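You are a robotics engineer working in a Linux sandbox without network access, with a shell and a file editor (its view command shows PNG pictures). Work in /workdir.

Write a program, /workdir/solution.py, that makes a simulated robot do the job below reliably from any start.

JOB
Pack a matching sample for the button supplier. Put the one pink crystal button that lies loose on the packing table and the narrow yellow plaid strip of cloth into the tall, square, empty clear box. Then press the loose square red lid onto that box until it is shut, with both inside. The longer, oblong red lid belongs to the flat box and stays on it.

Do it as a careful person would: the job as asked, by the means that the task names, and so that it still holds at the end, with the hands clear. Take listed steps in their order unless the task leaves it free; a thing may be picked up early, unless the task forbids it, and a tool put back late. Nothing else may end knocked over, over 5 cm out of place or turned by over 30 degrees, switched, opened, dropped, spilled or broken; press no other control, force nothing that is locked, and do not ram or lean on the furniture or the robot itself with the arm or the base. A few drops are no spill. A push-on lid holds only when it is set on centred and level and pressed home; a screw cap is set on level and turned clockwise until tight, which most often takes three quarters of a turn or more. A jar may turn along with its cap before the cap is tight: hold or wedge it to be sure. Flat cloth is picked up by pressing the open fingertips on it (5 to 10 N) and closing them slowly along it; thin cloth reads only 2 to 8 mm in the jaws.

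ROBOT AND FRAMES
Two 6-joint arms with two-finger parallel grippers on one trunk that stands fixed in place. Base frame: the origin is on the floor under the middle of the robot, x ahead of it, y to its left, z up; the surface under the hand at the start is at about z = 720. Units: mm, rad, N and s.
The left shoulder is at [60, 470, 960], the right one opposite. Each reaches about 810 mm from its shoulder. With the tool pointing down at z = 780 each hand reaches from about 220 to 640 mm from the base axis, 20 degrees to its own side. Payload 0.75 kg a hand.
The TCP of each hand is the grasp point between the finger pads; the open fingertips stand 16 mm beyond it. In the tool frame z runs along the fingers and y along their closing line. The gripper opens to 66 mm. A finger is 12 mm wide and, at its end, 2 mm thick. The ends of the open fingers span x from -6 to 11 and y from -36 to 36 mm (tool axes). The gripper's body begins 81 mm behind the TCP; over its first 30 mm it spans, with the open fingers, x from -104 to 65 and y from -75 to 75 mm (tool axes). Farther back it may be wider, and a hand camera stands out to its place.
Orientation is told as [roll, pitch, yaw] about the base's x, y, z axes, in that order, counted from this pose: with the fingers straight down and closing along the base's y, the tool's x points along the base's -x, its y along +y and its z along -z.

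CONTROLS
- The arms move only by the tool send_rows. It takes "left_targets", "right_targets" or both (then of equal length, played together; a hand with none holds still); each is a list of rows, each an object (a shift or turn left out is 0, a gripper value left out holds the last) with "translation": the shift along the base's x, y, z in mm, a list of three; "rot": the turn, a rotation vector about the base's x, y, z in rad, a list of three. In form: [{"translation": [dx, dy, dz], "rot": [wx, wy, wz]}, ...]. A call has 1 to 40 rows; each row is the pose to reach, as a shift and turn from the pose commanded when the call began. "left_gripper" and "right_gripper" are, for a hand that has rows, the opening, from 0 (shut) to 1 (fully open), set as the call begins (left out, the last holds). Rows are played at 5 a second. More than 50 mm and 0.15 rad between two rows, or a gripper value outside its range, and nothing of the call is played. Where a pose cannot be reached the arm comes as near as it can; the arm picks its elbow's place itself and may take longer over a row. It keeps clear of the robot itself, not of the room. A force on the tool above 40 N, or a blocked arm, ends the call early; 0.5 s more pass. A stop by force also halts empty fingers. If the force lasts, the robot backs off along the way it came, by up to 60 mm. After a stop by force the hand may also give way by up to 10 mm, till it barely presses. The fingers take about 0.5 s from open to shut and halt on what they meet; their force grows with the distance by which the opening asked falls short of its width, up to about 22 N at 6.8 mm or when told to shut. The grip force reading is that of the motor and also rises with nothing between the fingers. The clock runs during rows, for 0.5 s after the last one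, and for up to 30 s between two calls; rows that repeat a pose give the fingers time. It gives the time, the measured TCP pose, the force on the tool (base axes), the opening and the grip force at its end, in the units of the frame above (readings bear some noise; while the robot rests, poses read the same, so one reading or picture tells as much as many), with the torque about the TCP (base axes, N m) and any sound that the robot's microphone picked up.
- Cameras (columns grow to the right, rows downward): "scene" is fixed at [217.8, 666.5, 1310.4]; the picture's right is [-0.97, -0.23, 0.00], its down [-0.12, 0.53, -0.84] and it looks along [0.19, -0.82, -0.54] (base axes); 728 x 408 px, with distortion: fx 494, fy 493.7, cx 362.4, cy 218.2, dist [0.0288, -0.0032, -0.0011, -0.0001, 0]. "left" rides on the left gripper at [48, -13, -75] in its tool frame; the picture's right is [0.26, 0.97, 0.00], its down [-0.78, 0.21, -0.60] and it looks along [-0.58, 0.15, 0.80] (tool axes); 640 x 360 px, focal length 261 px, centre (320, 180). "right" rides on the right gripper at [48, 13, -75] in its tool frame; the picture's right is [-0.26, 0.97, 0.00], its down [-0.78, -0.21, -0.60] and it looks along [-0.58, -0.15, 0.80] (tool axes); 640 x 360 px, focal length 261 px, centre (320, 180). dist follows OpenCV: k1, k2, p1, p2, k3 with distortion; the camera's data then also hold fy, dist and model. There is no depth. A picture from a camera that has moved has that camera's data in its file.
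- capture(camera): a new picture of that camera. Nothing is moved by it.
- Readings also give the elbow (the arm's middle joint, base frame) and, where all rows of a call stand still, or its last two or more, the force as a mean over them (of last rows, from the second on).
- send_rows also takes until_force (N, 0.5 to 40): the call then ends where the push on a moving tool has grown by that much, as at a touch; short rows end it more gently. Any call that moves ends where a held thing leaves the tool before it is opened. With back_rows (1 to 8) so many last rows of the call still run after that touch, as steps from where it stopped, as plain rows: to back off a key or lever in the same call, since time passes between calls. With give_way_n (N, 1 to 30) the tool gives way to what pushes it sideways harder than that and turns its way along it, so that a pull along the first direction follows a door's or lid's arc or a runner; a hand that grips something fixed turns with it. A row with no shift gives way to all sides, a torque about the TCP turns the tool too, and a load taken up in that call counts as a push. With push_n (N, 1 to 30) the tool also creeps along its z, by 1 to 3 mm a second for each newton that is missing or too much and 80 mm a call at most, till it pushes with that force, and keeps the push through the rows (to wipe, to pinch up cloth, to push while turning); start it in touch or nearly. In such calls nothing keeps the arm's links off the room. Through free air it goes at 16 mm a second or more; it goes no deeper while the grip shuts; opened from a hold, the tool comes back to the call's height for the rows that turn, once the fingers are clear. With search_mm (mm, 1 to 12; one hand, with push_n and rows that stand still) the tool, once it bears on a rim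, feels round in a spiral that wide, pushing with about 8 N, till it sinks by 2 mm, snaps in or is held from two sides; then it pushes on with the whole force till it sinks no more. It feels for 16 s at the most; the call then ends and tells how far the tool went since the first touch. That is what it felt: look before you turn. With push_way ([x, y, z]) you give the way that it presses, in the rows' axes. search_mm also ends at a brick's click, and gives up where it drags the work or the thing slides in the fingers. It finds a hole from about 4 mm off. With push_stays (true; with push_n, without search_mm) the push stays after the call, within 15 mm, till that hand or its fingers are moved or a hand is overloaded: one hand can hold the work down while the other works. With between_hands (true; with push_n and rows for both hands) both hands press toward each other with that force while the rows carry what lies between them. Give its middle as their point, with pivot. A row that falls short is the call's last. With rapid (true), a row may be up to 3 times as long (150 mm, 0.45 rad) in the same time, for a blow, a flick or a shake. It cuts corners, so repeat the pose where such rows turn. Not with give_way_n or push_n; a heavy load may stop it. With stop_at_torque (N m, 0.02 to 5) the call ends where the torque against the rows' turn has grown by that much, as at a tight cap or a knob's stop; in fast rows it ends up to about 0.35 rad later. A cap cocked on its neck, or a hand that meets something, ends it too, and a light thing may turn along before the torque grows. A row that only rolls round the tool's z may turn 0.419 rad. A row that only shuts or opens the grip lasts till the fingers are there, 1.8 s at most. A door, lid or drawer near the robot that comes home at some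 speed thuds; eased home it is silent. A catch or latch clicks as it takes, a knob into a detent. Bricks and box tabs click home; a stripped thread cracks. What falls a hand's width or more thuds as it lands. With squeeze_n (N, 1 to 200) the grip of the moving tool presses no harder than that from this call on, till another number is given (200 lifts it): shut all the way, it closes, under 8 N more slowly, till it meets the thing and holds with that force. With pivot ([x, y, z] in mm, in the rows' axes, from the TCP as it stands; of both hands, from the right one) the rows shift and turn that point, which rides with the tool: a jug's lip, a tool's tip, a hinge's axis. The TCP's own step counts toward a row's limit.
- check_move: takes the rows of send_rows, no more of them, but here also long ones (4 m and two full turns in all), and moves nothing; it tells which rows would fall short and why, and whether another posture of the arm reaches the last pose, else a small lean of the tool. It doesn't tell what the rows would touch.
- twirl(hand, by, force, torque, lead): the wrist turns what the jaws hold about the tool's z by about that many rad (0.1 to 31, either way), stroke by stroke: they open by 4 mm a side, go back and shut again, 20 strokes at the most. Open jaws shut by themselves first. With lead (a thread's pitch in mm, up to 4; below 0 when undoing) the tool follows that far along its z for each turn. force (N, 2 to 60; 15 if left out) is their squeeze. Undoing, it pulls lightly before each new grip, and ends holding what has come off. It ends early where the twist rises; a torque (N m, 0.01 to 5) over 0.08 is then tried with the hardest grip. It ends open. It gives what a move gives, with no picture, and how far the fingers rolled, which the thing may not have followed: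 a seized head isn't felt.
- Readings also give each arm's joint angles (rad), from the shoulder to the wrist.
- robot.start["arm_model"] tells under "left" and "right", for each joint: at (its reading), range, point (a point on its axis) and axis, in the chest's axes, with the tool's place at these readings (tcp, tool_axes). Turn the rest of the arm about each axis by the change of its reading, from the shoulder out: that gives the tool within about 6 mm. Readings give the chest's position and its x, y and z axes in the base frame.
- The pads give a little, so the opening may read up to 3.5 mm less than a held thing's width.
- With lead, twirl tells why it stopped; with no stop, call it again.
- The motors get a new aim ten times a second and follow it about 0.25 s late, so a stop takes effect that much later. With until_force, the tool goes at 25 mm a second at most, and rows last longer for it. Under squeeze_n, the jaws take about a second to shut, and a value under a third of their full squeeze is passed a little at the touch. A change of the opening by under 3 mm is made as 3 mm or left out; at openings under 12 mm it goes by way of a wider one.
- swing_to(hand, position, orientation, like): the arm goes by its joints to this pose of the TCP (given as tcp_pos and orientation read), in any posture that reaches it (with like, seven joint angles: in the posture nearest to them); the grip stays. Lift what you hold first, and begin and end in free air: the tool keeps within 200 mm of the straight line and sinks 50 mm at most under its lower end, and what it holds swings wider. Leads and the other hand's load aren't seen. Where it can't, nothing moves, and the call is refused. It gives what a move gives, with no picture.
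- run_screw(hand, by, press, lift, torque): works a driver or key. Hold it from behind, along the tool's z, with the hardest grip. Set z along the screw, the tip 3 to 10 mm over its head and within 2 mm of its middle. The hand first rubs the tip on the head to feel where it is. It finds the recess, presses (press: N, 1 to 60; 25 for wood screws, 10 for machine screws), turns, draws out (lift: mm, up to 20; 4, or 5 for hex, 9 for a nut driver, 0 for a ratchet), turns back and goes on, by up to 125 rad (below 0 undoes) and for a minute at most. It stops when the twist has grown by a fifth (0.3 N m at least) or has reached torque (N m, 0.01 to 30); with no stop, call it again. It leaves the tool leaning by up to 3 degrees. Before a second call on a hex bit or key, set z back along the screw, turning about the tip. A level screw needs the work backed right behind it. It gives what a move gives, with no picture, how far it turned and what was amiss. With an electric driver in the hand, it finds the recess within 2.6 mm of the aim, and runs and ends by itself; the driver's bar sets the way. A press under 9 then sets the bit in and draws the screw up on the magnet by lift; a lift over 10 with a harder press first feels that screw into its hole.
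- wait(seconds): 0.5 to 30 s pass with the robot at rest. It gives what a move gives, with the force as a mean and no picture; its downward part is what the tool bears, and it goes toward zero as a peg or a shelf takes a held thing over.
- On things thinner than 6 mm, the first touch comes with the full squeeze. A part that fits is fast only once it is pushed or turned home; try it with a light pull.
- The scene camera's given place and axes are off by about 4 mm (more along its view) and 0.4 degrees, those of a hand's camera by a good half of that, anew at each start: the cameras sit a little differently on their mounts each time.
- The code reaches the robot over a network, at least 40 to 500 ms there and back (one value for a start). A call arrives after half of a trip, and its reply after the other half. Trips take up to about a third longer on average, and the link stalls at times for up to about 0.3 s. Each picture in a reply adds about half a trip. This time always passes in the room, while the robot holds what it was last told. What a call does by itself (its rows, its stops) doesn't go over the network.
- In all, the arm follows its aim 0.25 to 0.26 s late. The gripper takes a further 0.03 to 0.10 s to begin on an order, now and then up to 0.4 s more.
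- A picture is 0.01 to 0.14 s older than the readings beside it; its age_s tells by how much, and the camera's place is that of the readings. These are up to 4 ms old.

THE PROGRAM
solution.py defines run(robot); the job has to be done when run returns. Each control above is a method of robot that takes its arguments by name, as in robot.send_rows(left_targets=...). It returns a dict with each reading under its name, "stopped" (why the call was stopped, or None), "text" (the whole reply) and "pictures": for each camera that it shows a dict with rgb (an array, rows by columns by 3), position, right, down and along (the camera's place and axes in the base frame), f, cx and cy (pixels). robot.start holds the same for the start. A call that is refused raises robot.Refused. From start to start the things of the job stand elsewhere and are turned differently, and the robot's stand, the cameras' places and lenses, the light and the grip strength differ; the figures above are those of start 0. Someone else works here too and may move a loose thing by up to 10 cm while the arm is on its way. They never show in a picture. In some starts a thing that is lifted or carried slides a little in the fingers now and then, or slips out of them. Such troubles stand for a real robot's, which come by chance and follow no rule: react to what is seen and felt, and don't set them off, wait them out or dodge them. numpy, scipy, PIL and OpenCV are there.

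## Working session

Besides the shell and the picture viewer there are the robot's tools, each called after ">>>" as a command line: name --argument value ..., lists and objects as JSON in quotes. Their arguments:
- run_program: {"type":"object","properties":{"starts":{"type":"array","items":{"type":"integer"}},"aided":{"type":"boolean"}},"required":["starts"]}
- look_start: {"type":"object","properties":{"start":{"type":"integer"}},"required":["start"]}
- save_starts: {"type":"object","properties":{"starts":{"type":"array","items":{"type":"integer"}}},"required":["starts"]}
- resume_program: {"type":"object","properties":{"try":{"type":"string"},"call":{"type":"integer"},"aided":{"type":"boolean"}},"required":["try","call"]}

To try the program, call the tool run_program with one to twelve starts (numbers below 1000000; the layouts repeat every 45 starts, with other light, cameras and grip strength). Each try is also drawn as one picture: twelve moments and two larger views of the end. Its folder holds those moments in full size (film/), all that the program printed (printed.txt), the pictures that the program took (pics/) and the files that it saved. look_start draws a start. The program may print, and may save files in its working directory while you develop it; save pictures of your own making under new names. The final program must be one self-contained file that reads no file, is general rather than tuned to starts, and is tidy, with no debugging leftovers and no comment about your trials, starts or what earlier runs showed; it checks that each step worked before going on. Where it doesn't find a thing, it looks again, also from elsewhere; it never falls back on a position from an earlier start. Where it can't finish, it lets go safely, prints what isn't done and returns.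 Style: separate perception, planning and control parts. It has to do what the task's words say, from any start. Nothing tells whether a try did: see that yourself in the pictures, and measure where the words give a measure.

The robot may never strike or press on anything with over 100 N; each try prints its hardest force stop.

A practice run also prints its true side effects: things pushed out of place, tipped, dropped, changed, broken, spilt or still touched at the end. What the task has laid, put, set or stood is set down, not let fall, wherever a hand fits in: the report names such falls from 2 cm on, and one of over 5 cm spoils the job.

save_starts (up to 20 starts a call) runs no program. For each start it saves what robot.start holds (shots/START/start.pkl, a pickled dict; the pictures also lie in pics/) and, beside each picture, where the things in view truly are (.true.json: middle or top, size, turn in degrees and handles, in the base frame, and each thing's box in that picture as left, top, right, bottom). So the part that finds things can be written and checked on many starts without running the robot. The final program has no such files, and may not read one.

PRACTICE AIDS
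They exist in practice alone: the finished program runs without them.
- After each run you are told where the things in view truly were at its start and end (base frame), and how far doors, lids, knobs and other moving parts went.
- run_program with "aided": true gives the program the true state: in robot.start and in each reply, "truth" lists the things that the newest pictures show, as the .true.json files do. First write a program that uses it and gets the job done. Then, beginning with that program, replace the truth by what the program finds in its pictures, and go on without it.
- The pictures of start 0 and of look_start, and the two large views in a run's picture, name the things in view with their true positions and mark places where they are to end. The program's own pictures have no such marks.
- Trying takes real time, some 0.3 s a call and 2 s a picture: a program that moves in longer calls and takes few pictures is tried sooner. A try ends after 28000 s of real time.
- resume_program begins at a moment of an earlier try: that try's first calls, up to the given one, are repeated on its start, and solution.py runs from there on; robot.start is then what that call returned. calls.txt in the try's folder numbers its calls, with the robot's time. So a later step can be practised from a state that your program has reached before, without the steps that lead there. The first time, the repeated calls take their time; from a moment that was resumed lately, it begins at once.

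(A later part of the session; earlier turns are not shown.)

```bash
cd /workdir; cat src/c_plan.py src/d_act.py
```

```text
# ======================================================================================
# Planning
# ======================================================================================

Prism = namedtuple("Prism", "pose half_x half_y radius top")
PLATFORM = Prism(shift(-328), 500, 900, 1, 835)
LONGEST_STRETCH = 577.0
TRAVEL_HEIGHT = TABLE + 135
AIM = np.array([0.0, -0.27, 0.963])


def outline_distance(prism, points):
    """How far points lie outside a prism's outline, seen from above."""
    local = np.abs(transform(invert(prism.pose), points)[..., :2])
    beyond = local - [prism.half_x - prism.radius, prism.half_y - prism.radius]
    return np.linalg.norm(np.maximum(beyond, 0), axis=-1) + np.minimum(beyond.max(axis=-1), 0) - prism.radius


def hand_points(opening):
    """Points on the fingers, the rail and the cameras, in the hand's frame."""
    sections = ((0, -5, 5, 2), (-16, -10, 9, 8), (-40, -19, 17, 15), (-66, -30, 26, 25), (-96, -26, 20, 26))
    points = [(x, sign * (opening / 2 + y), z) for z, back, front, thick in sections
              for x, y, sign in product((back, front), (0, thick), (1, -1))]
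    points += product((-35, 25), (-76, -38, 0, 38, 76), (-96, -116))
    points += product((40, 62), (-25, 0, 25), (-89, -110))
    points += product((-116, -90, -60), (-22, 22), (-113, -156))
    return np.array(points, float)


def hand_pose(position, yaw, lean=0.0, toward=0.0):
    """Fingers down and turned by yaw, then leant so that they point a little toward a bearing."""
    return shift(*position) @ turn(lean * np.sin(toward), -lean * np.cos(toward)) @ turn(z=yaw) @ DOWN


def backed_off(pose, distance):
    return pose @ shift(z=-distance)


def edge_grip(edge, flip, out, height, lean=0.0, along=0.0):
    """The hand astride one of the four edges of a square thing, in that thing's frame."""
    return turn(z=edge * np.pi / 2) @ shift(along, out, height) @ turn(y=-lean) @ turn(z=flip * np.pi) @ DOWN


def room_needed(grasp, opening):
    """Points, low enough to meet the box, that the hand passes on its way into a grasp."""
    points = np.vstack([transform(backed_off(grasp, back), hand_points(opening)) for back in (0, 45)])
    return points[points[:, 2] < TABLE + BOX_HEIGHT + 7]


def box_prism(box):
    return Prism(box, 62, 62, 27, TABLE + BOX_HEIGHT + 8)


class Planner:
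    """Chooses hand poses and the box's path from the estimates; it moves nothing."""

    def __init__(self, chains, world):
        self.chains, self.world = chains, world

    def obstacles(self, *names):
        sizes = {"box": (60, 60, 26, BOX_HEIGHT), "lid": (63, 63, 28, 17), "oblong lid": (86, 50, 29, 10)}
        prisms = []
        for name in names or sizes:
            if self.world.knows(name) and not self.world.holder[name]:
                pose, (*outline, height) = self.world.pose(name), sizes[name]
                prisms.append(Prism(upright(*pose[:3, 3], yaw_of(pose)), *outline, pose[2, 3] + height))
        return prisms

    def clearance(self, pose, opening, obstacles):
        points = transform(pose, hand_points(opening))
        return min(np.maximum(outline_distance(prism, points), points[:, 2] - prism.top).min()
                   for prism in [PLATFORM, *obstacles])

    def may_fit(self, side, pose, opening, obstacles, margin):
        return 200 < self.chains[side].stretch(pose) < LONGEST_STRETCH and self.clearance(pose, opening, obstacles) > margin

    def fits(self, side, pose, opening=66, obstacles=(), margin=5):
        return self.may_fit(side, pose, opening, obstacles, margin) and self.chains[side].posture(pose) is not None

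    def nearer_side(self, point):
        return min(SIDES, key=lambda side: self.chains[side].range_to(point))

    def parking(self, side):
        sign = np.sign(self.chains[side].shoulder[1])
        return hand_pose([290, 400 * sign, 1000], 0.0)

    def eased(self, side, pose):
        """The pose, leant outward as little as brings it into reach."""
        bearing = self.chains[side].bearing(pose[:3, 3])
        for lean in np.arange(0, 50, 4) * DEGREE:
            leant = placed_at(turn(lean * np.sin(bearing), -lean * np.cos(bearing)) @ pose, pose[:3, 3])
            if self.chains[side].stretch(leant) < LONGEST_STRETCH:
                break
        return leant

    def _aimed(self, side, target, distance, attitude):
        mount = self.world.pose(side)
        return placed_at(attitude, target - attitude[:3, :3] @ transform(mount, AIM * distance))

    def viewpoint(self, side, target, distance=300, roll=0.0, sway=0.0):
        """A pose from which the hand's camera sees a point clear of the fingers, or None."""
        bearing = self.chains[side].bearing(target)
        for lean, share, farther in product(np.arange(0, 50, 8) * DEGREE, (1, 0.6, 0), (0, 50)):
            attitude = turn(sway * np.cos(bearing), sway * np.sin(bearing)) @ hand_pose(
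                [0, 0, 0], bearing + share * roll, lean, bearing)
            pose = self._aimed(side, target, distance + farther, attitude)
            if pose[2, 3] > TRAVEL_HEIGHT - 10 and self.fits(side, pose, 66, self.obstacles(), 25):
                return pose
        return None

    def lookout(self, side, box):
        """A viewpoint on the box that leaves the other hand room to work over it, or None."""
        target = box[:3, 3] + [0, 0, 75]
        inward = -np.sign(self.chains[side].shoulder[1]) * np.pi / 2
        room = [Prism(box, 185, 185, 185, 2000)]
        for distance, lean, share in product((390, 440, 490), np.array([24, 32, 40]) * DEGREE, (0.3, 0.7, 1, 0)):
            toward = inward + share * (self.chains[side].bearing(target) - inward)
            pose = self._aimed(side, target, distance, hand_pose([0, 0, 0], toward, lean, toward))
            if pose[2, 3] > TRAVEL_HEIGHT and self.fits(side, pose, 66, room, 5):
                return pose
        return None

    def _first_grasp(self, options, opening):
        """Of (cost, side, pose) options at the table, the cheapest; at need one that the box is in the way of."""
        rooms = (self.obstacles(), 14), (self.obstacles(), 8), (self.obstacles("lid", "oblong lid"), 6)
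        for (obstacles, margin), (_, side, pose) in product(rooms, sorted(options, key=lambda option: option[0])):
            if all(self.fits(side, backed_off(pose, back), opening, obstacles, margin) for back in (0, 45)):
                return side, pose
        return None, None

    def _leans(self, side, point):
        """(lean, bearing) pairs: upright, or leant outward, toward the robot or away from the box."""
        bearings = [self.chains[side].bearing(point), np.pi]
        if self.world.knows("box"):
            bearings.append(np.arctan2(*(self.world.pose("box")[:2, 3] - point[:2])[::-1]))
        return [(0.0, 0.0), *product(np.array([10, 18, 26, 34, 42]) * DEGREE, bearings)]

    def button_grasp(self, button, strip, opening):
        options = []
        for side in SIDES:
            bearing = self.chains[side].bearing(button)
            for (lean, toward), yaw in product(self._leans(side, button), np.arange(-12, 12) * 15 * DEGREE):
                pose = hand_pose(button, yaw, lean, toward)
                if abs(pose[2, 1]) > 0.06:
                    continue
                pose = pose @ shift(x=np.clip(7 * pose[2, 0], -3, 3))
                pose[2, 3] = TABLE + 5 * abs(pose[2, 0])
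                cost = lean / DEGREE + 4 * abs(wrap(yaw - bearing)) + 0.05 * self.chains[side].range_to(button)
                if strip is not None:
                    local = np.abs(transform(invert(pose), strip.points))
                    cost += 2 * np.sum((local[:, 0] < 7) & (local[:, 1] < opening / 2 + 5))
                options.append((cost, side, pose))
        return self._first_grasp(options, opening)

    def strip_grasp(self, strip, opening):
        """Both fingertips on the cloth, closing along it, where it will hang shortest."""
        half = len(strip.depth) // 2
        spots = strip.points[:, :2] - strip.middle[:2] + half
        hang = np.linalg.norm(spots[:, None] - spots, axis=2).max(axis=1)
        steps = np.linspace(-1, 1, 9)[:, None] * (opening / 2 + 2)
        options = []
        for yaw in np.arange(-24, 24) * 7.5 * DEGREE:
            lines = spots[:, None] + steps * [-np.sin(yaw), np.cos(yaw)]
            depth = np.minimum(sample(strip.depth, lines[..., ::-1]), 6)
            merit = depth.min(axis=1) + depth.mean(axis=1) - 0.15 * hang
            spot = strip.points[np.argmax(merit)]
            for side, lean in product(SIDES, np.array([0, 10, -10, 20, -20, 32, -32]) * DEGREE):
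                pose = hand_pose([*spot[:2], TABLE + 5 * abs(np.sin(lean))], yaw, lean, yaw)
                roll = wrap(yaw - self.chains[side].bearing(spot))
                cost = -8 * merit.max() + abs(lean) / DEGREE + 3 * abs(roll) + 0.05 * self.chains[side].range_to(spot)
                options.append((cost, side, pose))
        return self._first_grasp(options, opening)

    def release_pose(self, side, box, hand, height):
        """The upright hand inside the box, turned as little as may be from how it is, or None."""
        bearing = self.chains[side].bearing(box[:3, 3])
        wanted = bearing + np.clip(wrap(yaw_of(hand @ invert(DOWN)) - bearing), -1.2, 1.2)
        yaws = yaw_of(box) + np.arange(8) * np.pi / 4
        for yaw in sorted(yaws, key=lambda yaw: abs(wrap(yaw - wanted))):
            pose = hand_pose([*box[:2, 3], TABLE + height], yaw)
            if self.fits(side, pose, 36, self.obstacles("lid", "oblong lid")):
                return pose
        return None

    def box_route(self, box, cost, obstacles, loose):
        """Poses along a free path to the spot of least cost; cost(x, y) is infinite where unfit."""
        cells = np.stack(np.meshgrid(np.arange(240, 730, 5.0), np.arange(-220, 330, 5.0), indexing="ij"), axis=-1)
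        cells = np.concatenate([cells, np.zeros_like(cells[..., :1])], axis=-1)
        attitude = turn(z=yaw_of(box))
        rim = transform(attitude, rounded_ring(62, 62, 27, 0))[::2]
        room = np.full(cells.shape[:2], 500.0)
        for prism in obstacles:
            room = np.minimum(room, outline_distance(prism, cells[..., None, :] + rim).min(axis=-1))
        space = room.copy()
        if len(loose):
            gaps = outline_distance(box_prism(attitude), loose - cells[..., None, :]).min(axis=-1)
            room, space = np.minimum(room, gaps + 5), np.minimum(space, gaps - 25)

        def least_room(starts, ends):
            lines = starts[:, None] + np.linspace(0, 1, 40)[:, None] * (ends - starts)[:, None]
            return sample(room, (lines[..., 1::-1] - cells[0, 0, 1::-1]) / 5).min(axis=1)

        start = box[None, :3, 3] * [1, 1, 0]
        needed = min(10.0, least_room(start, start)[0] - 1)
        spots = cells.reshape(-1, 3)
        costs = cost(spots) + 8 * np.maximum(14 - space.ravel(), 0) + np.where(room.ravel() > 2, 0, np.inf)
        corners = np.vstack([start, cells[::5, ::5].reshape(-1, 3)])
        corners = corners[least_room(np.broadcast_to(start, corners.shape), corners) > needed]
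        for index in np.argsort(costs)[:300]:
            goal = spots[index]
            free = corners[least_room(corners, np.broadcast_to(goal, corners.shape)) > min(needed, room.flat[index] - 1)]
            if np.isfinite(costs[index]) and len(free):
                corner = free[np.argmin(np.linalg.norm(free - start, axis=1) * 1.01 + np.linalg.norm(free - goal, axis=1))]
                legs = [np.linspace(a, b, int(np.linalg.norm(b - a) / 12) + 2)[1:] for a, b in ((start[0], corner), (corner, goal))]
                return [placed_at(box, [x, y, TABLE]) for x, y, _ in np.vstack([start, *legs])]
        return None

    def slide_grip(self, route, height, opening, obstacles):
        """The arm and edge grip that slide the box farthest along a route, and the part they cover."""
        travelled = np.cumsum([0] + [flat_distance(a, b) for a, b in zip(route, route[1:])])
        styles = [(lean * DEGREE, 0) for lean in (0, 18, -18, 28, -28, 36, -36)]
        styles += [(sign * 45 * DEGREE, -sign * along) for sign, along in product((1, -1), (0, 15))]
        options = []
        for side, edge, flip, (lean, along) in product(SIDES, range(4), range(2), styles):
            grip = edge_grip(edge, flip, BOX_WALL, height(lean), lean, along)
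            count = 0
            while count < len(route) and self.may_fit(side, route[count] @ grip, opening, obstacles, 8):
                count += 1
            if count > 1:
                stretch = max(self.chains[side].stretch(route[k] @ grip) for k in (0, count - 1))
                merit = travelled[count - 1] + 40 * (count == len(route)) - 30 * lean ** 2 - 0.2 * max(stretch - 540, 0)
                options.append((merit - 2 * (flip != (lean < 0)), side, grip, count))
        for _, side, grip, count in sorted(options, key=lambda option: -option[0]):
            ends = [backed_off(route[k] @ grip, back) for k, back in product((0, count - 1), (0, 45))]
            postures = [self.chains[side].posture(pose) for pose in ends]
            if all(joints is not None for joints in postures) and np.ptp([joints[5] for joints in postures]) < 2:
                return side, grip, route[:count]
        return None, None, None

    def lid_path(self, side, box, lid_in_hand):
        """Hand poses that hook the tilted lid over a corner of the box, draw it across and level it."""
        to_hand = invert(lid_in_hand)
        bearing = self.chains[side].bearing(box[:3, 3])
        options = []
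        for quarter, corner in product(range(4), product((1, -1), repeat=2)):
            low = np.array([*corner, 0]) / np.sqrt(2)
            if low @ to_hand[:3, 3] < 15:
                continue
            frame = box @ turn(z=quarter * np.pi / 2)
            stages = ((13, 132, 11), (13, 107, 11), (-9, 107, 11), (-13, 101, 6), (-17, 95, 1), (-19, 91, 0))
            lids = [frame @ shift(*(low * out + [0, 0, z])) @ turn(*np.cross([0, 0, tilt * DEGREE], low))
                    for out, z, tilt in stages]
            outward = -(frame[:3, :3] @ low)[:2] @ [np.cos(bearing), np.sin(bearing)]
            stretch = self.chains[side].stretch(lids[-1] @ to_hand)
            options.append((0.02 * max(stretch - 520, 0) - outward, [lid @ to_hand for lid in lids]))
        for _, poses in sorted(options, key=lambda option: option[0]):
            if all(self.fits(side, poses[k], 22) for k in (0, 1, -1)):
                return poses
        return None

    def lid_grip(self, side, lid, box, opening):
        """The rim grip that is best backed from below and also serves to set the lid on, or None."""
        under = [prism for prism in self.obstacles("oblong lid", "box")
                 if outline_distance(prism, lid[:3, 3]) < 0 and prism.top > lid[2, 3] - 30]
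        options = []
        for edge, flip in product(range(4), range(2)):
            grip = edge_grip(edge, flip, LID_RIM, LID_RECESS)
            pressed = transform(lid, grip[:3, 3] * 0.8)
            backing = min([max(outline_distance(prism, pressed), -10) for prism in under], default=0)
            joints = self.chains[side].posture(lid @ grip)
            if joints is not None and all(self.fits(side, backed_off(lid @ grip, back), opening,
                                                    self.obstacles("oblong lid", "box"), -1 if under else 6) for back in (0, 45)):
                path = self.lid_path(side, box, invert(grip))
                if path is not None:
                    options.append((backing + abs(self.chains[side].posture(path[0])[5] - joints[5]), grip))
        return min(options, key=lambda option: option[0])[1] if options else None

    def free_spot(self, side, hand, load):
        """A hand pose near the given one that sets a load, given in the hand's frame, on the bare table."""
        options = []
        for x, y in product(np.arange(280, 520, 20), np.arange(-300, 320, 20)):
            pose = upright(x, y, TABLE, yaw_of(hand @ load)) @ invert(load)
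            if all(outline_distance(prism, [x, y, TABLE]) > 85 for prism in self.obstacles()):
                options.append((flat_distance(pose, hand), side, pose))
        return self._first_grasp(options, 33)[1]


# ======================================================================================
# Control
# ======================================================================================

class Mishap(Trouble):
    """Something went wrong that another try may put right."""


class Link:
    """The line to the robot: keeps the newest readings and what has been heard."""

    def __init__(self, robot):
        self.robot, self.reading, self.heard = robot, robot.start, ""
        self.white = {camera: table_white(data["rgb"]) for camera, data in robot.start["pictures"].items()}

    def dazzled(self, camera):
        """Whether a camera burns the table out, so that it can hardly make out clear things."""
        return self.white[camera].min() > 250

    def joints(self):
        return {side: np.array(self.reading[side + "_joint angles"])[Kinematics.JOINTS] for side in SIDES}

    def send(self, side, rows, opening):
        """Plays rows; returns why they did not all run, or None."""
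        order = {side + "_targets": rows}
        if opening is not None:
            order[side + "_gripper"] = min(opening / 66, 1.0)
        try:
            self.reading = self.robot.send_rows(**order)
        except self.robot.Refused as refusal:
            raise Mishap(f"a move was refused: {refusal}")
        self.heard += str(self.reading.get("heard") or "")
        return self.reading["stopped"] or ("out of reach" if "out of reach" in self.reading["text"] else None)

    def picture(self, camera):
        data = self.robot.capture(camera=camera)["pictures"][camera]
        return Picture(camera, data, self.joints(), self.white[camera])


class Arm:
    """Moves one hand to true poses, leading each joint by its sag and by its friction."""

    FRICTION = np.array([0.15, 1.15, 0.35, 0.15, 0.25, 0.2]) * DEGREE

    def __init__(self, side, link, chain, world):
        self.side, self.link, self.chain, self.world = side, link, chain, world
        self.command = self.aim = self._joints()
        self.sag, self.direction = np.zeros(6), np.zeros(6)

    def _joints(self):
        return self.link.joints()[self.side]

    def pose(self):
        return self.chain.hand(self._joints() + self.world.offsets(self.side))

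    def opening(self):
        return self.link.reading[self.side + "_opening"]

    def upward_force(self):
        return self.link.reading[self.side + "_force"][2]

    def _leg(self, start, goal, pace):
        """True joint angles along a straight line of the fingertips."""
        end = self.chain.posture(goal)
        if end is None:
            end = self.chain.solve(goal, start)
        if end is None or self.chain.stretch(goal) > 597 or np.any(np.clip(end, *self.chain.limits) != end):
            raise Mishap(f"the {self.side} hand cannot reach where it should go")
        first, swing = self.chain.hand(start), np.abs(end - start).max()
        count = int(max(np.linalg.norm(goal[:3, 3] - first[:3, 3]) / pace, swing / min(0.13, pace / 130))) + 1
        for share in np.arange(1, count + 1) / count:
            between, pose = start + share * (end - start), blend(first, goal, share)
            if abs(end - start)[3:].max() > 1.2:
                pose = placed_at(self.chain.hand(between), pose[:3, 3])
            joints = self.chain.solve(pose, between) if self.chain.stretch(pose) < 597 else None
            yield between if joints is None else joints

    def _play(self, commands, opening):
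        poses = [self.chain.hand(self.command) @ invert(FINGERTIP)]
        reached = []
        for command in commands + commands[-1:]:
            last, pose = poses[-1], self.chain.hand(command) @ invert(FINGERTIP)
            step = step_between(last, pose)
            count = int(max(np.linalg.norm(step[:3]) / 48, np.linalg.norm(step[3:]) / 0.145)) + 1
            poses += [blend(last, pose, (k + 1) / count) for k in range(count)]
            reached += [command] * count
        for first in range(0, len(reached), 40):
            steps = [step_between(poses[first], pose) for pose in poses[first + 1:first + 41]]
            rows = [{"translation": step[:3].tolist(), "rot": step[3:].tolist()} for step in steps]
            stop = self.link.send(self.side, rows, opening)
            if stop:
                self.aim, self.direction = self._joints(), np.zeros(6)
                self.command = self.aim + self.sag
                raise Mishap(f"the {self.side} hand was stopped: {stop}")
        self.command = commands[-1]

    def move(self, *goals, pace=35, opening=None, touching=False):
        """Goes through the poses at pace mm a row; returns the last one's miss, in base axes."""
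        offsets = self.world.offsets(self.side)
        path = [(self.aim if touching else self._joints()) + offsets]
        for goal in goals:
            path += self._leg(path[-1], goal, pace)
        commands, anchor = [], path[0]
        for joints in path[1:]:
            moved = np.abs(joints - anchor) > 0.06 * DEGREE
            self.direction = np.where(moved, np.sign(joints - anchor), self.direction)
            anchor = np.where(moved, joints, anchor)
            commands.append(joints - offsets + self.sag + self.direction * self.FRICTION)
        self._play(commands, opening)
        self.aim = path[-1] - offsets
        if not touching:
            self.sag = self.command - self._joints() - self.direction * self.FRICTION
            self.aim = self._joints()
        return self.pose()[:3, 3] - goals[-1][:3, 3]

    def grip(self, opening):
        self._play([self.command], opening)
        return self.opening()

    def approach(self, goal, stops, pace=12):
        """Comes in along the fingers, halting at these distances to learn the joints' lag."""
        for back in stops:
            miss = self.move(backed_off(goal, back), pace=min(pace, max(4, back / 2)))
            if miss[2] > 8:
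                raise Mishap(f"the {self.side} hand met something on its way down")

    def touch_down(self, goal, force):
        """Lowers the fingertips step by step until they press on a surface near a pose."""
        free, push = np.clip(self.upward_force(), 3, 8), 0.0
        for height in np.arange(6, -24, -2):
            command, lighter = self.command, min(push, force)
            lag = self.move(shift(z=height) @ goal, pace=4, touching=True)[2]
            push = self.upward_force() - free
            if push > force and lag > 1.2 or push > force + 8:
                if push > force + 3:
                    self._play([command + (self.command - command) * (force + 1 - lighter) / (push - lighter)], None)
                return
        raise Mishap(f"the {self.side} hand found nothing to touch")

    def withdraw(self, distance=45, pace=8):
        """Draws the hand back along its fingers, or straight up where that is out of reach."""
        pose = self.pose()
        goal = backed_off(pose, distance)
        self.move(goal if self.chain.stretch(goal) < 595 else shift(z=distance) @ pose, pace=pace)
```

```bash
cd /workdir; cat src/e_job.py; cat src/z_dev.py; cat build.sh
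```

```text
# ======================================================================================
# The job
# ======================================================================================

Load = namedtuple("Load", "name least most carry_height")
BUTTON = Load("button", 9.0, 15.5, TABLE + 135)
STRIP = Load("strip", 0.6, 9.0, TABLE + 175)
LID = Load("lid", 8.0, 14.0, TABLE + 135)
TRIES = 5
PACKING_RANGE = 560.0
LID_RANGE = 565.0


def other_side(side):
    return SIDES[1 - SIDES.index(side)]


class Job:
    def __init__(self, robot):
        self.link = Link(robot)
        self.chains = {side: Kinematics(robot.start, side) for side in SIDES}
        self.world = World(robot.start, self.chains, self.link.joints())
        self.planner = Planner(self.chains, self.world)
        self.arms = {side: Arm(side, self.link, self.chains[side], self.world) for side in SIDES}
        self.parked, self.calibrated = set(), set()
        self.loose = {"button": None, "strip": None}
        self.packed, self.shut = set(), False
        self.held = None
        self.box_home = self.box_last = None

    # ---- moving about

    def travel(self, side, goal, height=TRAVEL_HEIGHT, **options):
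        """Rises above everything, crosses over and comes down to a pose."""
        arm, waypoints = self.arms[side], []
        here = arm.pose()
        self.parked.discard(side)
        if flat_distance(here, goal) > 25 or np.linalg.norm(step_between(here, goal)[3:]) > 0.3:
            for pose in (here, goal):
                if pose[2, 3] < height - 8:
                    above = backed_off(pose, min((height - pose[2, 3]) / -pose[2, 2], 60) * (pose[0, 3] < 270))
                    waypoints.append(self.planner.eased(side, placed_at(above, [*above[:2, 3], height])))
        return arm.move(*waypoints, goal, **options)

    def park(self, side):
        if side not in self.parked:
            self.travel(side, self.planner.parking(side), pace=25 if self.holding(side) else 45,
                        opening=None if self.holding(side) else 66)
            self.parked.add(side)

    def holding(self, side):
        return self.held is not None and self.held[0] == side

    def make_way(self, side):
        """Parks the other arm."""
        self.park(other_side(side))

    # ---- looking

    def observe(self, camera):
        """Takes a picture and refines everything that shows in it; returns it and the names seen."""
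        picture = self.link.picture(camera)
        self.world.begin(picture)
        seen = {name for name in SHAPES if self.world.track(picture, name)}
        if seen:
            seen |= {name for name in set(SHAPES) - seen if self.world.track(picture, name)}
        return picture, seen

    def look_at(self, side, target, distance=300, roll=0.0, sway=0.0):
        pose = self.planner.viewpoint(side, target, distance, roll, sway)
        if pose is None:
            return None, set()
        self.make_way(side)
        self.travel(side, pose, opening=None if self.holding(side) else 66)
        return self.observe(side)

    def eye_for_box(self, side):
        """This hand, unless only the other one's camera can make out the open box."""
        swap = self.link.dazzled(side) and not self.link.dazzled(other_side(side)) and not self.shut
        return other_side(side) if swap and self.held is None else side

    def overview(self):
        for side in SIDES:
            if not self.holding(side):
                self.park(side)
        picture = self.link.picture("scene")
        self.world.begin(picture)
        return picture

    def search(self, side, guess, from_overview):
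        """Hand pictures in which to seek a thing: at a guess, where the overview suggests, then all over."""
        def views():
            if guess is not None:
                yield side, guess, 300, 0.0
                yield side, guess, 380, 0.7
                yield other_side(side), guess, 340, 0.0
            for point in from_overview(self.overview())[:2]:
                yield self.planner.nearer_side(point) if side not in self.calibrated else side, point, 340, 0.0
            for x, y in product((450, 300, 580), (60, -120, 240)):
                point = np.array([x, y, TABLE + 30.0])
                yield self.planner.nearer_side(point), point, 400, 0.0

        for hand, point, distance, roll in views():
            picture, seen = self.look_at(hand, point, distance, roll)
            if picture is not None:
                yield picture, seen

    def middle_of(self, name):
        return transform(self.world.pose(name), SHAPES[name].hull.mean(axis=0) * (0.75 if name == "box" else 1))

    def locate(self, name, side):
        """Measures a lid or the box with a hand's camera, searching if it is not where expected."""
        def suggestions(picture):
            return [pose[:3, 3] + [0, 0, 45 * (name == "box")] for pose in self.world.candidates(picture, name)]

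        guess = self.middle_of(name) if self.world.knows(name) else None
        for picture, seen in self.search(side, guess, suggestions):
            if name in seen or self.world.find(picture, name):
                return
        raise Trouble(f"the {name} was not found")

    def calibrate(self, side, name):
        """Views a thing from several sides, which shows how far this arm's readings are off."""
        self.locate(name, side)
        for roll, sway, distance in ((-1.3, 0, 270), (0, 0.35, 260), (1.3, 0, 270), (0.3, -0.35, 330)):
            picture, seen = self.look_at(side, self.middle_of(name), distance, roll, sway)
            if picture is not None and name == "lid" and "oblong lid" not in seen:
                self.world.find(picture, "oblong lid")
        self.calibrated.add(side)

    def box_pose(self):
        """The box as last measured; once it is shut, its lid shows that best."""
        box = self.world.pose("box")
        if self.shut:
            lid = self.world.pose("lid")
            return upright(*lid[:2, 3], TABLE, yaw_of(box) + wrap(yaw_of(lid) - yaw_of(box), np.pi / 2))
        return upright(*box[:2, 3], TABLE, yaw_of(box))

    def note_box(self):
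        """Records a sighting.  A move that was not the robot's doing gives the box a new place."""
        box = self.box_pose()
        if self.box_home is None:
            self.box_home = box
        elif self.box_last is not None and flat_distance(box, self.box_last) > 18:
            self.box_home = upright(*(self.box_home + box - self.box_last)[:3, 3],
                                    yaw_of(self.box_home) + yaw_of(box) - yaw_of(self.box_last))
        self.box_last = box
        return box

    def expect_box(self, box):
        """After a touch the box, with its lid if shut, is known only roughly."""
        self.world.put("box", box, 5, 0.3, 0.1, 3)
        if self.shut:
            self.world.put("lid", box @ shift(z=LID_SEAT - 1), 5, 1, 0.5, 3)
        self.box_last = None

    def locate_box(self, side=None):
        side = self.eye_for_box(side or self.planner.nearer_side(self.middle_of("box")))
        self.locate("lid" if self.shut else "box", side)
        return self.note_box()

    def watch_box(self, side):
        """Sets a hand where its camera sees the box, and measures the box from there."""
        for _ in range(2):
            pose = self.planner.lookout(side, self.box_pose())
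            if pose is None:
                break
            self.travel(side, pose, opening=66)
            if self.sees_box(side):
                return self.box_pose()
            self.locate_box(side)
        raise Mishap("the box cannot be watched")

    def sees_box(self, side):
        return self.shows_box(*self.observe(side))

    def shows_box(self, picture, seen):
        """Notes where a picture shows the box; False if it should show there and does not."""
        if "box" in seen or self.world.find(picture, "box"):
            self.note_box()
            return True
        return self.link.dazzled(picture.camera)

    def sight(self, name, picture):
        """Looks for the button or the strip in a picture; returns its middle, or None."""
        camera = self.world.camera(picture)
        if name == "button":
            found = find_button(picture, camera, self.loose[name] if self.is_in_box(name) else None)
        else:
            found = find_strip(picture, camera)
        if found is None:
            return None
        self.loose[name] = found
        return self.place_of(name)

    def place_of(self, name):
        found = self.loose[name]
        return found.middle if isinstance(found, Strip) else found

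    def seek(self, name):
        def suggestions(picture):
            middle = self.sight(name, picture)
            return [] if middle is None else [middle]

        guess = self.place_of(name)
        side = "left" if guess is None else self.planner.nearer_side(guess)
        for picture, _ in self.search(side, guess, suggestions):
            if self.sight(name, picture) is not None:
                return
        raise Trouble(f"the {name} was not found")

    def points_of(self, name):
        found = self.loose[name]
        return np.empty((0, 3)) if found is None else found.points[::4] if name == "strip" else found[None]

    def is_in_box(self, name):
        points = self.points_of(name)
        return len(points) > 0 and np.mean(outline_distance(box_prism(self.box_pose()), points) < -5) > 0.95

    def survey(self):
        picture = self.overview()
        for name in SHAPES:
            if not self.world.find(picture, name):
                for pose in self.world.candidates(picture, name)[:1]:
                    self.world.assume(name, pose)
        for name in self.loose:
            self.sight(name, picture)
        self.calibrate("right", "lid")
        self.calibrate("left", "lid")
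        self.calibrate(self.eye_for_box("left"), "box")
        self.note_box()
        for name in self.loose:
            self.seek(name)

    # ---- sliding the box

    def slide_box(self, route):
        """Pinches the box's wall, or its lid's rim, and slides it along as much of a route as one grip can."""
        def height(lean):
            return LID_SEAT - 1 + LID_RECESS + 5 * abs(np.sin(lean)) if self.shut else BOX_HEIGHT - 13 + 6 * lean ** 2

        obstacles = self.planner.obstacles(*["oblong lid", "lid"][:2 - self.shut])
        side, grip, route = self.planner.slide_grip(route, height, 33, obstacles)
        if side is None:
            raise Trouble("the box is out of reach")
        arm, box = self.arms[side], self.locate_box(side)
        if flat_distance(box, route[0]) > 10 or abs(wrap(yaw_of(box) - yaw_of(route[0]))) > 0.15:
            return
        self.travel(side, backed_off(box @ grip, 45), opening=33)
        self.observe(side)
        box = self.box_pose()
        self.expect_box(box)
        arm.approach(box @ grip, (28, 9) if self.shut else (28, 9, 0))
        if self.shut:
            arm.touch_down(box @ grip, 3)
        least, most = (LID.least, LID.most) if self.shut else (2, 10)
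        if not least < arm.grip(0) < most:
            raise Mishap("the fingers missed the box's edge")
        try:
            arm.move(*(shift(z=2) @ pose @ grip for pose in route[1:]), pace=13, touching=True)
            arm.move(shift(z=grip[2, 3] + TABLE - 1 - arm.pose()[2, 3]) @ self.chains[side].hand(arm.aim + self.world.offsets(side)), pace=4, touching=True)
        finally:
            slid = arm.pose() @ invert(grip)
            self.expect_box(upright(*slid[:2, 3], TABLE, yaw_of(slid)))
        arm.grip(28)
        arm.withdraw()
        self.locate_box(side)

    def position_box(self, side, limit, needed):
        """Sees to it that the box stands within range of a shoulder and clear of the needed points."""
        def margin(spots):
            gaps = outline_distance(box_prism(turn(z=yaw_of(box))), needed - spots[:, None]).min(axis=1, initial=99)
            return np.min([gaps - 4, limit - self.chains[side].range_to(spots), spots[:, 0] - 265], axis=0)

        def cost(spots):
            total = np.linalg.norm(spots - box[:3, 3] * [1, 1, 0], axis=1) + 5 * np.maximum(305 - spots[:, 0], 0)
            for hand, handy in (("left", PACKING_RANGE), ("right", LID_RANGE)):
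                total += 4 * np.maximum(self.chains[hand].range_to(spots) - handy + 12, 0)
            return np.where(margin(spots) > 10, total, np.inf)

        for _ in range(TRIES):
            box = self.box_pose()
            if margin(box[None, :3, 3])[0] > 0:
                return
            loose = np.vstack([np.empty((0, 3)), *(self.points_of(name) for name in set(self.loose) - self.packed)])
            route = self.planner.box_route(box, cost, self.planner.obstacles("lid", "oblong lid"), loose)
            if route is None:
                break
            self.slide_box(route)
        raise Trouble("the box could not be brought into reach")

    def restore_box(self):
        """Slides the box back to its place."""
        obstacles = self.planner.obstacles(*["oblong lid", "lid"][:2 - self.shut])
        self.locate_box()
        for tolerance in (22, 30, 38, 42):
            box, home = self.box_pose(), self.box_home
            twist = wrap(yaw_of(home) - yaw_of(box))
            if flat_distance(box, home) < tolerance and abs(twist) < 18 * DEGREE:
                return
            route = self.planner.box_route(box, lambda spots: 10 * np.linalg.norm(spots[:, :2] - home[:2, 3], axis=1),
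                                           obstacles, [])
            if route is None:
                break
            self.slide_box([pose @ turn(z=twist * k / (len(route) - 1)) for k, pose in enumerate(route)])
        raise Trouble("the box is not back in its place")

    # ---- packing

    def check_hold(self):
        side, load = self.held
        if not load.least < self.arms[side].opening() < load.most:
            raise Mishap(f"the {load.name} is not in the fingers")

    def plan_pick(self, name):
        if name == "button":
            strip = None if "strip" in self.packed else self.loose["strip"]
            return self.planner.button_grasp(self.loose["button"], strip, 32)
        return self.planner.strip_grasp(self.loose["strip"], 30)

    def pick(self, load):
        """Picks up the button or the strip; returns the hand and the strip's overhang in its frame."""
        name = load.name
        side, grasp = self.plan_pick(name)
        if side is None:
            raise Trouble(f"the {name} is out of reach")
        self.position_box(side, PACKING_RANGE, room_needed(grasp, 32))
        arm, expected = self.arms[side], self.points_of(name).mean(axis=0)
        self.make_way(side)
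        self.travel(side, backed_off(grasp, 45), opening=32 if load is BUTTON else 30)
        picture, _ = self.observe(side)
        camera = self.world.camera(picture)
        if load is BUTTON:
            button = find_button(picture, camera, expected)
            if button is None or np.linalg.norm(button - expected) > 12:
< truncated lines 336-444 >
...me to rest over the box")
        arm.move(shift(z=10) @ path[1], pace=5)
        arm.move(path[1], pace=4)
        self.check_hold()
        self.expect_box(box)
        arm.move(*path[2:], pace=3, touching=True)
        self.check_hold()
        lid = arm.pose() @ self.world.pose("lid")
        arm.grip(22)
        self.held = None
        self.expect_box(upright(*lid[:2, 3], TABLE, yaw_of(box)))
        self.world.put("lid", upright(*lid[:2, 3], TABLE + LID_SEAT, yaw_of(lid)), 6, 4, 4, 4)
        arm.withdraw(45, pace=6)
        self.observe(other_side(side))

    def lid_is_on(self):
        lid, box = self.world.pose("lid"), self.world.pose("box")
        return (flat_distance(lid, box) < 6 and tilt_of(lid) < 4 * DEGREE and abs(lid[2, 3] - TABLE - LID_SEAT) < 5
                and abs(wrap(yaw_of(lid) - yaw_of(box), np.pi / 2)) < 6 * DEGREE)

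    def press_lid(self):
        """Presses on the lid's middle, harder step by step, until it snaps home."""
        middle = self.world.pose("lid")[:3, 3]
        side = self.planner.nearer_side(middle - [0, 100, 0])
        arm = self.arms[side]
        self.make_way(side)
        top = hand_pose([*middle[:2], TABLE + LID_SEAT + LID_RECESS], self.chains[side].bearing(middle))
        top = shift(z=-45) @ self.planner.eased(side, shift(z=45) @ top)
        self.travel(side, shift(z=40) @ top, opening=0)
        arm.move(shift(z=10) @ top, pace=8)
        self.expect_box(self.box_pose())
        self.world.put("lid", self.world.pose("lid"), 5, 2, 1.5, 3)
        for depth in (10, 17, 24):
            if "snap" not in self.link.heard:
                arm.move(shift(z=-depth) @ top, pace=4, touching=True)
        arm.move(shift(z=40) @ top, pace=8)

    def close_box(self):
        if self.held is None and not self.lid_is_on():
            self.pick_lid()
        if self.held is not None:
            self.link.heard = ""
            self.set_lid_on()
            self.locate("lid", "right")
        if not self.lid_is_on():
            raise Mishap("the lid does not sit on the box")
        self.press_lid()
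        if "snap" not in self.link.heard:
            raise Mishap("the lid did not snap home")
        self.shut = True

    # ---- when a step fails

    def set_down(self):
        """Puts what is held on a bare spot of the table."""
        side, load = self.held
        arm = self.arms[side]
        resting = self.world.pose("lid") @ shift(z=-9) if load is LID else DOWN @ shift(z=-3 if load is BUTTON else -15)
        self.make_way(side)
        pose = self.planner.free_spot(side, arm.pose(), resting)
        if pose is None:
            raise Trouble(f"there is no room to put the {load.name} down")
        self.travel(side, backed_off(pose, 45), load.carry_height, pace=18)
        arm.approach(pose, (15, 0))
        self.release()

    def release(self):
        """Opens a hand whose load is down or gone, and notes roughly where that load is."""
        side, load = self.held
        arm, self.held = self.arms[side], None
        if load is LID:
            self.world.put("lid", arm.pose() @ self.world.pose("lid"), 6, 6, 5, 5)
        else:
            below = np.array([*arm.pose()[:2, 3], TABLE])
            self.loose[load.name] = below if load is BUTTON else Strip(below, np.empty((0, 3)), None)
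        arm.grip(26)

    def recover(self):
        """Frees hands that hold nothing of use and raises both above the things."""
        if self.held is not None and not self.held[1].least < self.arms[self.held[0]].opening() < self.held[1].most:
            self.release()
        for side, arm in self.arms.items():
            if arm.pose()[2, 3] < TRAVEL_HEIGHT - 10:
                if not self.holding(side):
                    arm.grip(max(arm.opening(), 24))
                arm.withdraw(40)
                pose = arm.pose()
                arm.move(self.planner.eased(side, placed_at(pose, [*pose[:2, 3], max(pose[2, 3], TRAVEL_HEIGHT)])), pace=15)

    def persist(self, step, *arguments):
        for attempt in range(TRIES):
            try:
                if attempt:
                    self.recover()
                return step(*arguments)
            except Mishap as mishap:
                print(f"Trying again: {mishap}.")
                last = mishap
        raise Trouble(str(last))

    def tidy_up(self):
        if self.held is not None:
            self.set_down()
            self.recover()
        for side in SIDES:
            self.park(side)

    def undone(self):
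        missing = [f"the {name} is not in the box" for name in self.loose if name not in self.packed]
        return missing + ["the lid is not shut"] * (not self.shut)


def run(robot):
    job = Job(robot)
    troubles = []
    try:
        job.persist(job.survey)
        job.persist(job.pack, BUTTON)
        job.persist(job.pack, STRIP)
        job.persist(job.close_box)
    except Trouble as trouble:
        troubles.append(str(trouble))
    for step in (job.recover, job.tidy_up) * bool(troubles) + (job.restore_box,) * (job.box_home is not None) + (job.tidy_up,):
        try:
            job.persist(step)
        except Trouble as trouble:
            troubles.append(str(trouble))
    print("Not done: " + "; ".join(job.undone() + troubles) + "." if troubles else "Done: the box is packed and shut.")


# ---- development logging (not part of the final program)
import pickle, time, traceback, zlib
np.set_printoptions(suppress=True, precision=1, linewidth=200)
LOG = []; TRUTH = {}; EV = []
def note(*a):
    EV.append(' '.join(str(x) for x in a))
class Spy:
    def __init__(s, robot): s.r = robot; s.start = robot.start; s.Refused = robot.Refused; LOG.append(('start', None, s.slim(robot.start))); s.truth(robot.start)
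    def slim(s, rep):
        rep = dict(rep); rep['pictures'] = {k: {**v, 'rgb': None} for k, v in rep.get('pictures', {}).items()}; rep['truth'] = [x for x in rep.get('truth', []) if 'lilac' not in x['name'] and x['centre'][1] < 400]; return rep
    def truth(s, rep):
        for x in rep.get('truth', []):
            n = {'tall lidded box': 'box', 'plaid strip': 'strip', 'crystal button': 'button'}.get(x['name'], x['name'])
            if n == 'lid' and x['size'][0] > 150: n = 'oblong lid'
            if n == 'button' and x['centre'][1] > 370 and x['centre'][0] > 440 or n == 'lid' and x['centre'][1] > 350: continue
            TRUTH[n] = x
    def send_rows(s, **k):
        rep = s.r.send_rows(**k); LOG.append(('send', k, s.slim(rep)))
        if rep.get('heard') or rep['stopped']: note('   !!', rep.get('heard'), rep['stopped'])
        return rep
    def capture(s, **k):
        rep = s.r.capture(**k); LOG.append(('cap', k, s.slim(rep))); s.truth(rep); return rep
def wrap_method(cls, name, after):
    f = getattr(cls, name)
    def g(self, *a, **k):
        r = f(self, *a, **k); after(self, r, *a, **k); return r
    setattr(cls, name, g)
def before_method(cls, name):
    f = getattr(cls, name)
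    def g(self, *a, **k):
        note(f'== {name} #{len(LOG)-1} t={self.link.reading["time_s"]}', *[getattr(x, 'name', x) for x in a if isinstance(x, (str, Load, dict))]); return f(self, *a, **k)
    setattr(cls, name, g)
FITS = []
def _match(w, fit, picture, name): FITS.append(f'{name[:3]}:' + ('-' if fit is None else f'{fit.support:.2f}/{fit.coverage:.2f}/{fit.surprise:.0f}'))
def _observe(j, r, camera):
    o = []
    for n in sorted(r[1]):
        p = j.world._locate(n, r[0].joints, j.world.state)[0]; t = TRUTH.get(n)
        if n != 'oblong lid': o.append(f"{n}{p[:3,3]} y{yaw_of(p)/DEGREE:.0f} t{tilt_of(p)/DEGREE:.1f}" + (f" T{t['centre']} y{t['yaw']} t{t['tilt']}" if t else ''))
    note(f'  see #{len(LOG)-1}', camera, *FITS[-6:][:3], *o); FITS.clear()
def _move(a, miss, *goals, **k): note(f'  mv #{len(LOG)-1}', a.side[0], goals[-1][:3, 3], 'miss', miss, 'op', a.opening(), 'F', a.link.reading[a.side + '_force'], 'str', round(a.chain.stretch(goals[-1])), 'touch' if k.get('touching') else '')
def _sight(j, r, name, picture): note('  sight', name, picture.camera, r, TRUTH.get(name, {}).get('centre', ''))
wrap_method(World, 'match', _match); wrap_method(Job, 'observe', _observe); wrap_method(Arm, 'move', _move); wrap_method(Job, 'sight', _sight)
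wrap_method(Arm, 'grip', lambda a, r, o: note('  grip', a.side[0], o, '->', r))
wrap_method(World, 'find', lambda w, r, p, n: (note('  find', n, p.camera, r, *FITS[-6:], w.pose(n)[:3, 3] if r else ''), FITS.clear()))
for _n in 'survey calibrate slide_box position_box restore_box pick deposit pack pick_lid set_lid_on press_lid close_box set_down recover'.split(): before_method(Job, _n)
_run = run; _print = print
def print(*a): note('PRINT', *a); _print(*a)
def run(robot):
    t0 = time.process_time()
    try: _run(Spy(robot))
    except Exception: note(traceback.format_exc()); _print(traceback.format_exc()[-600:])
    finally:
        note('cpu', time.process_time() - t0)
        open('events.txt', 'w').write('\n'.join(EV) + '\n')
        if type(robot).__name__ != 'Fake': pickle.dump(LOG, open('log.pkl', 'wb'))
#!/bin/bash
cd /workdir; cat src/a_base.py src/b_see.py src/c_plan.py src/d_act.py src/e_job.py > solution.py
[ -n "$1" ] && cat src/z_dev.py >> solution.py
[ "$1" = cheat ] && cat src/z_cheat.py >> solution.py
python3 -c "import ast;ast.parse(open('solution.py').read())"; wc -l solution.py
```

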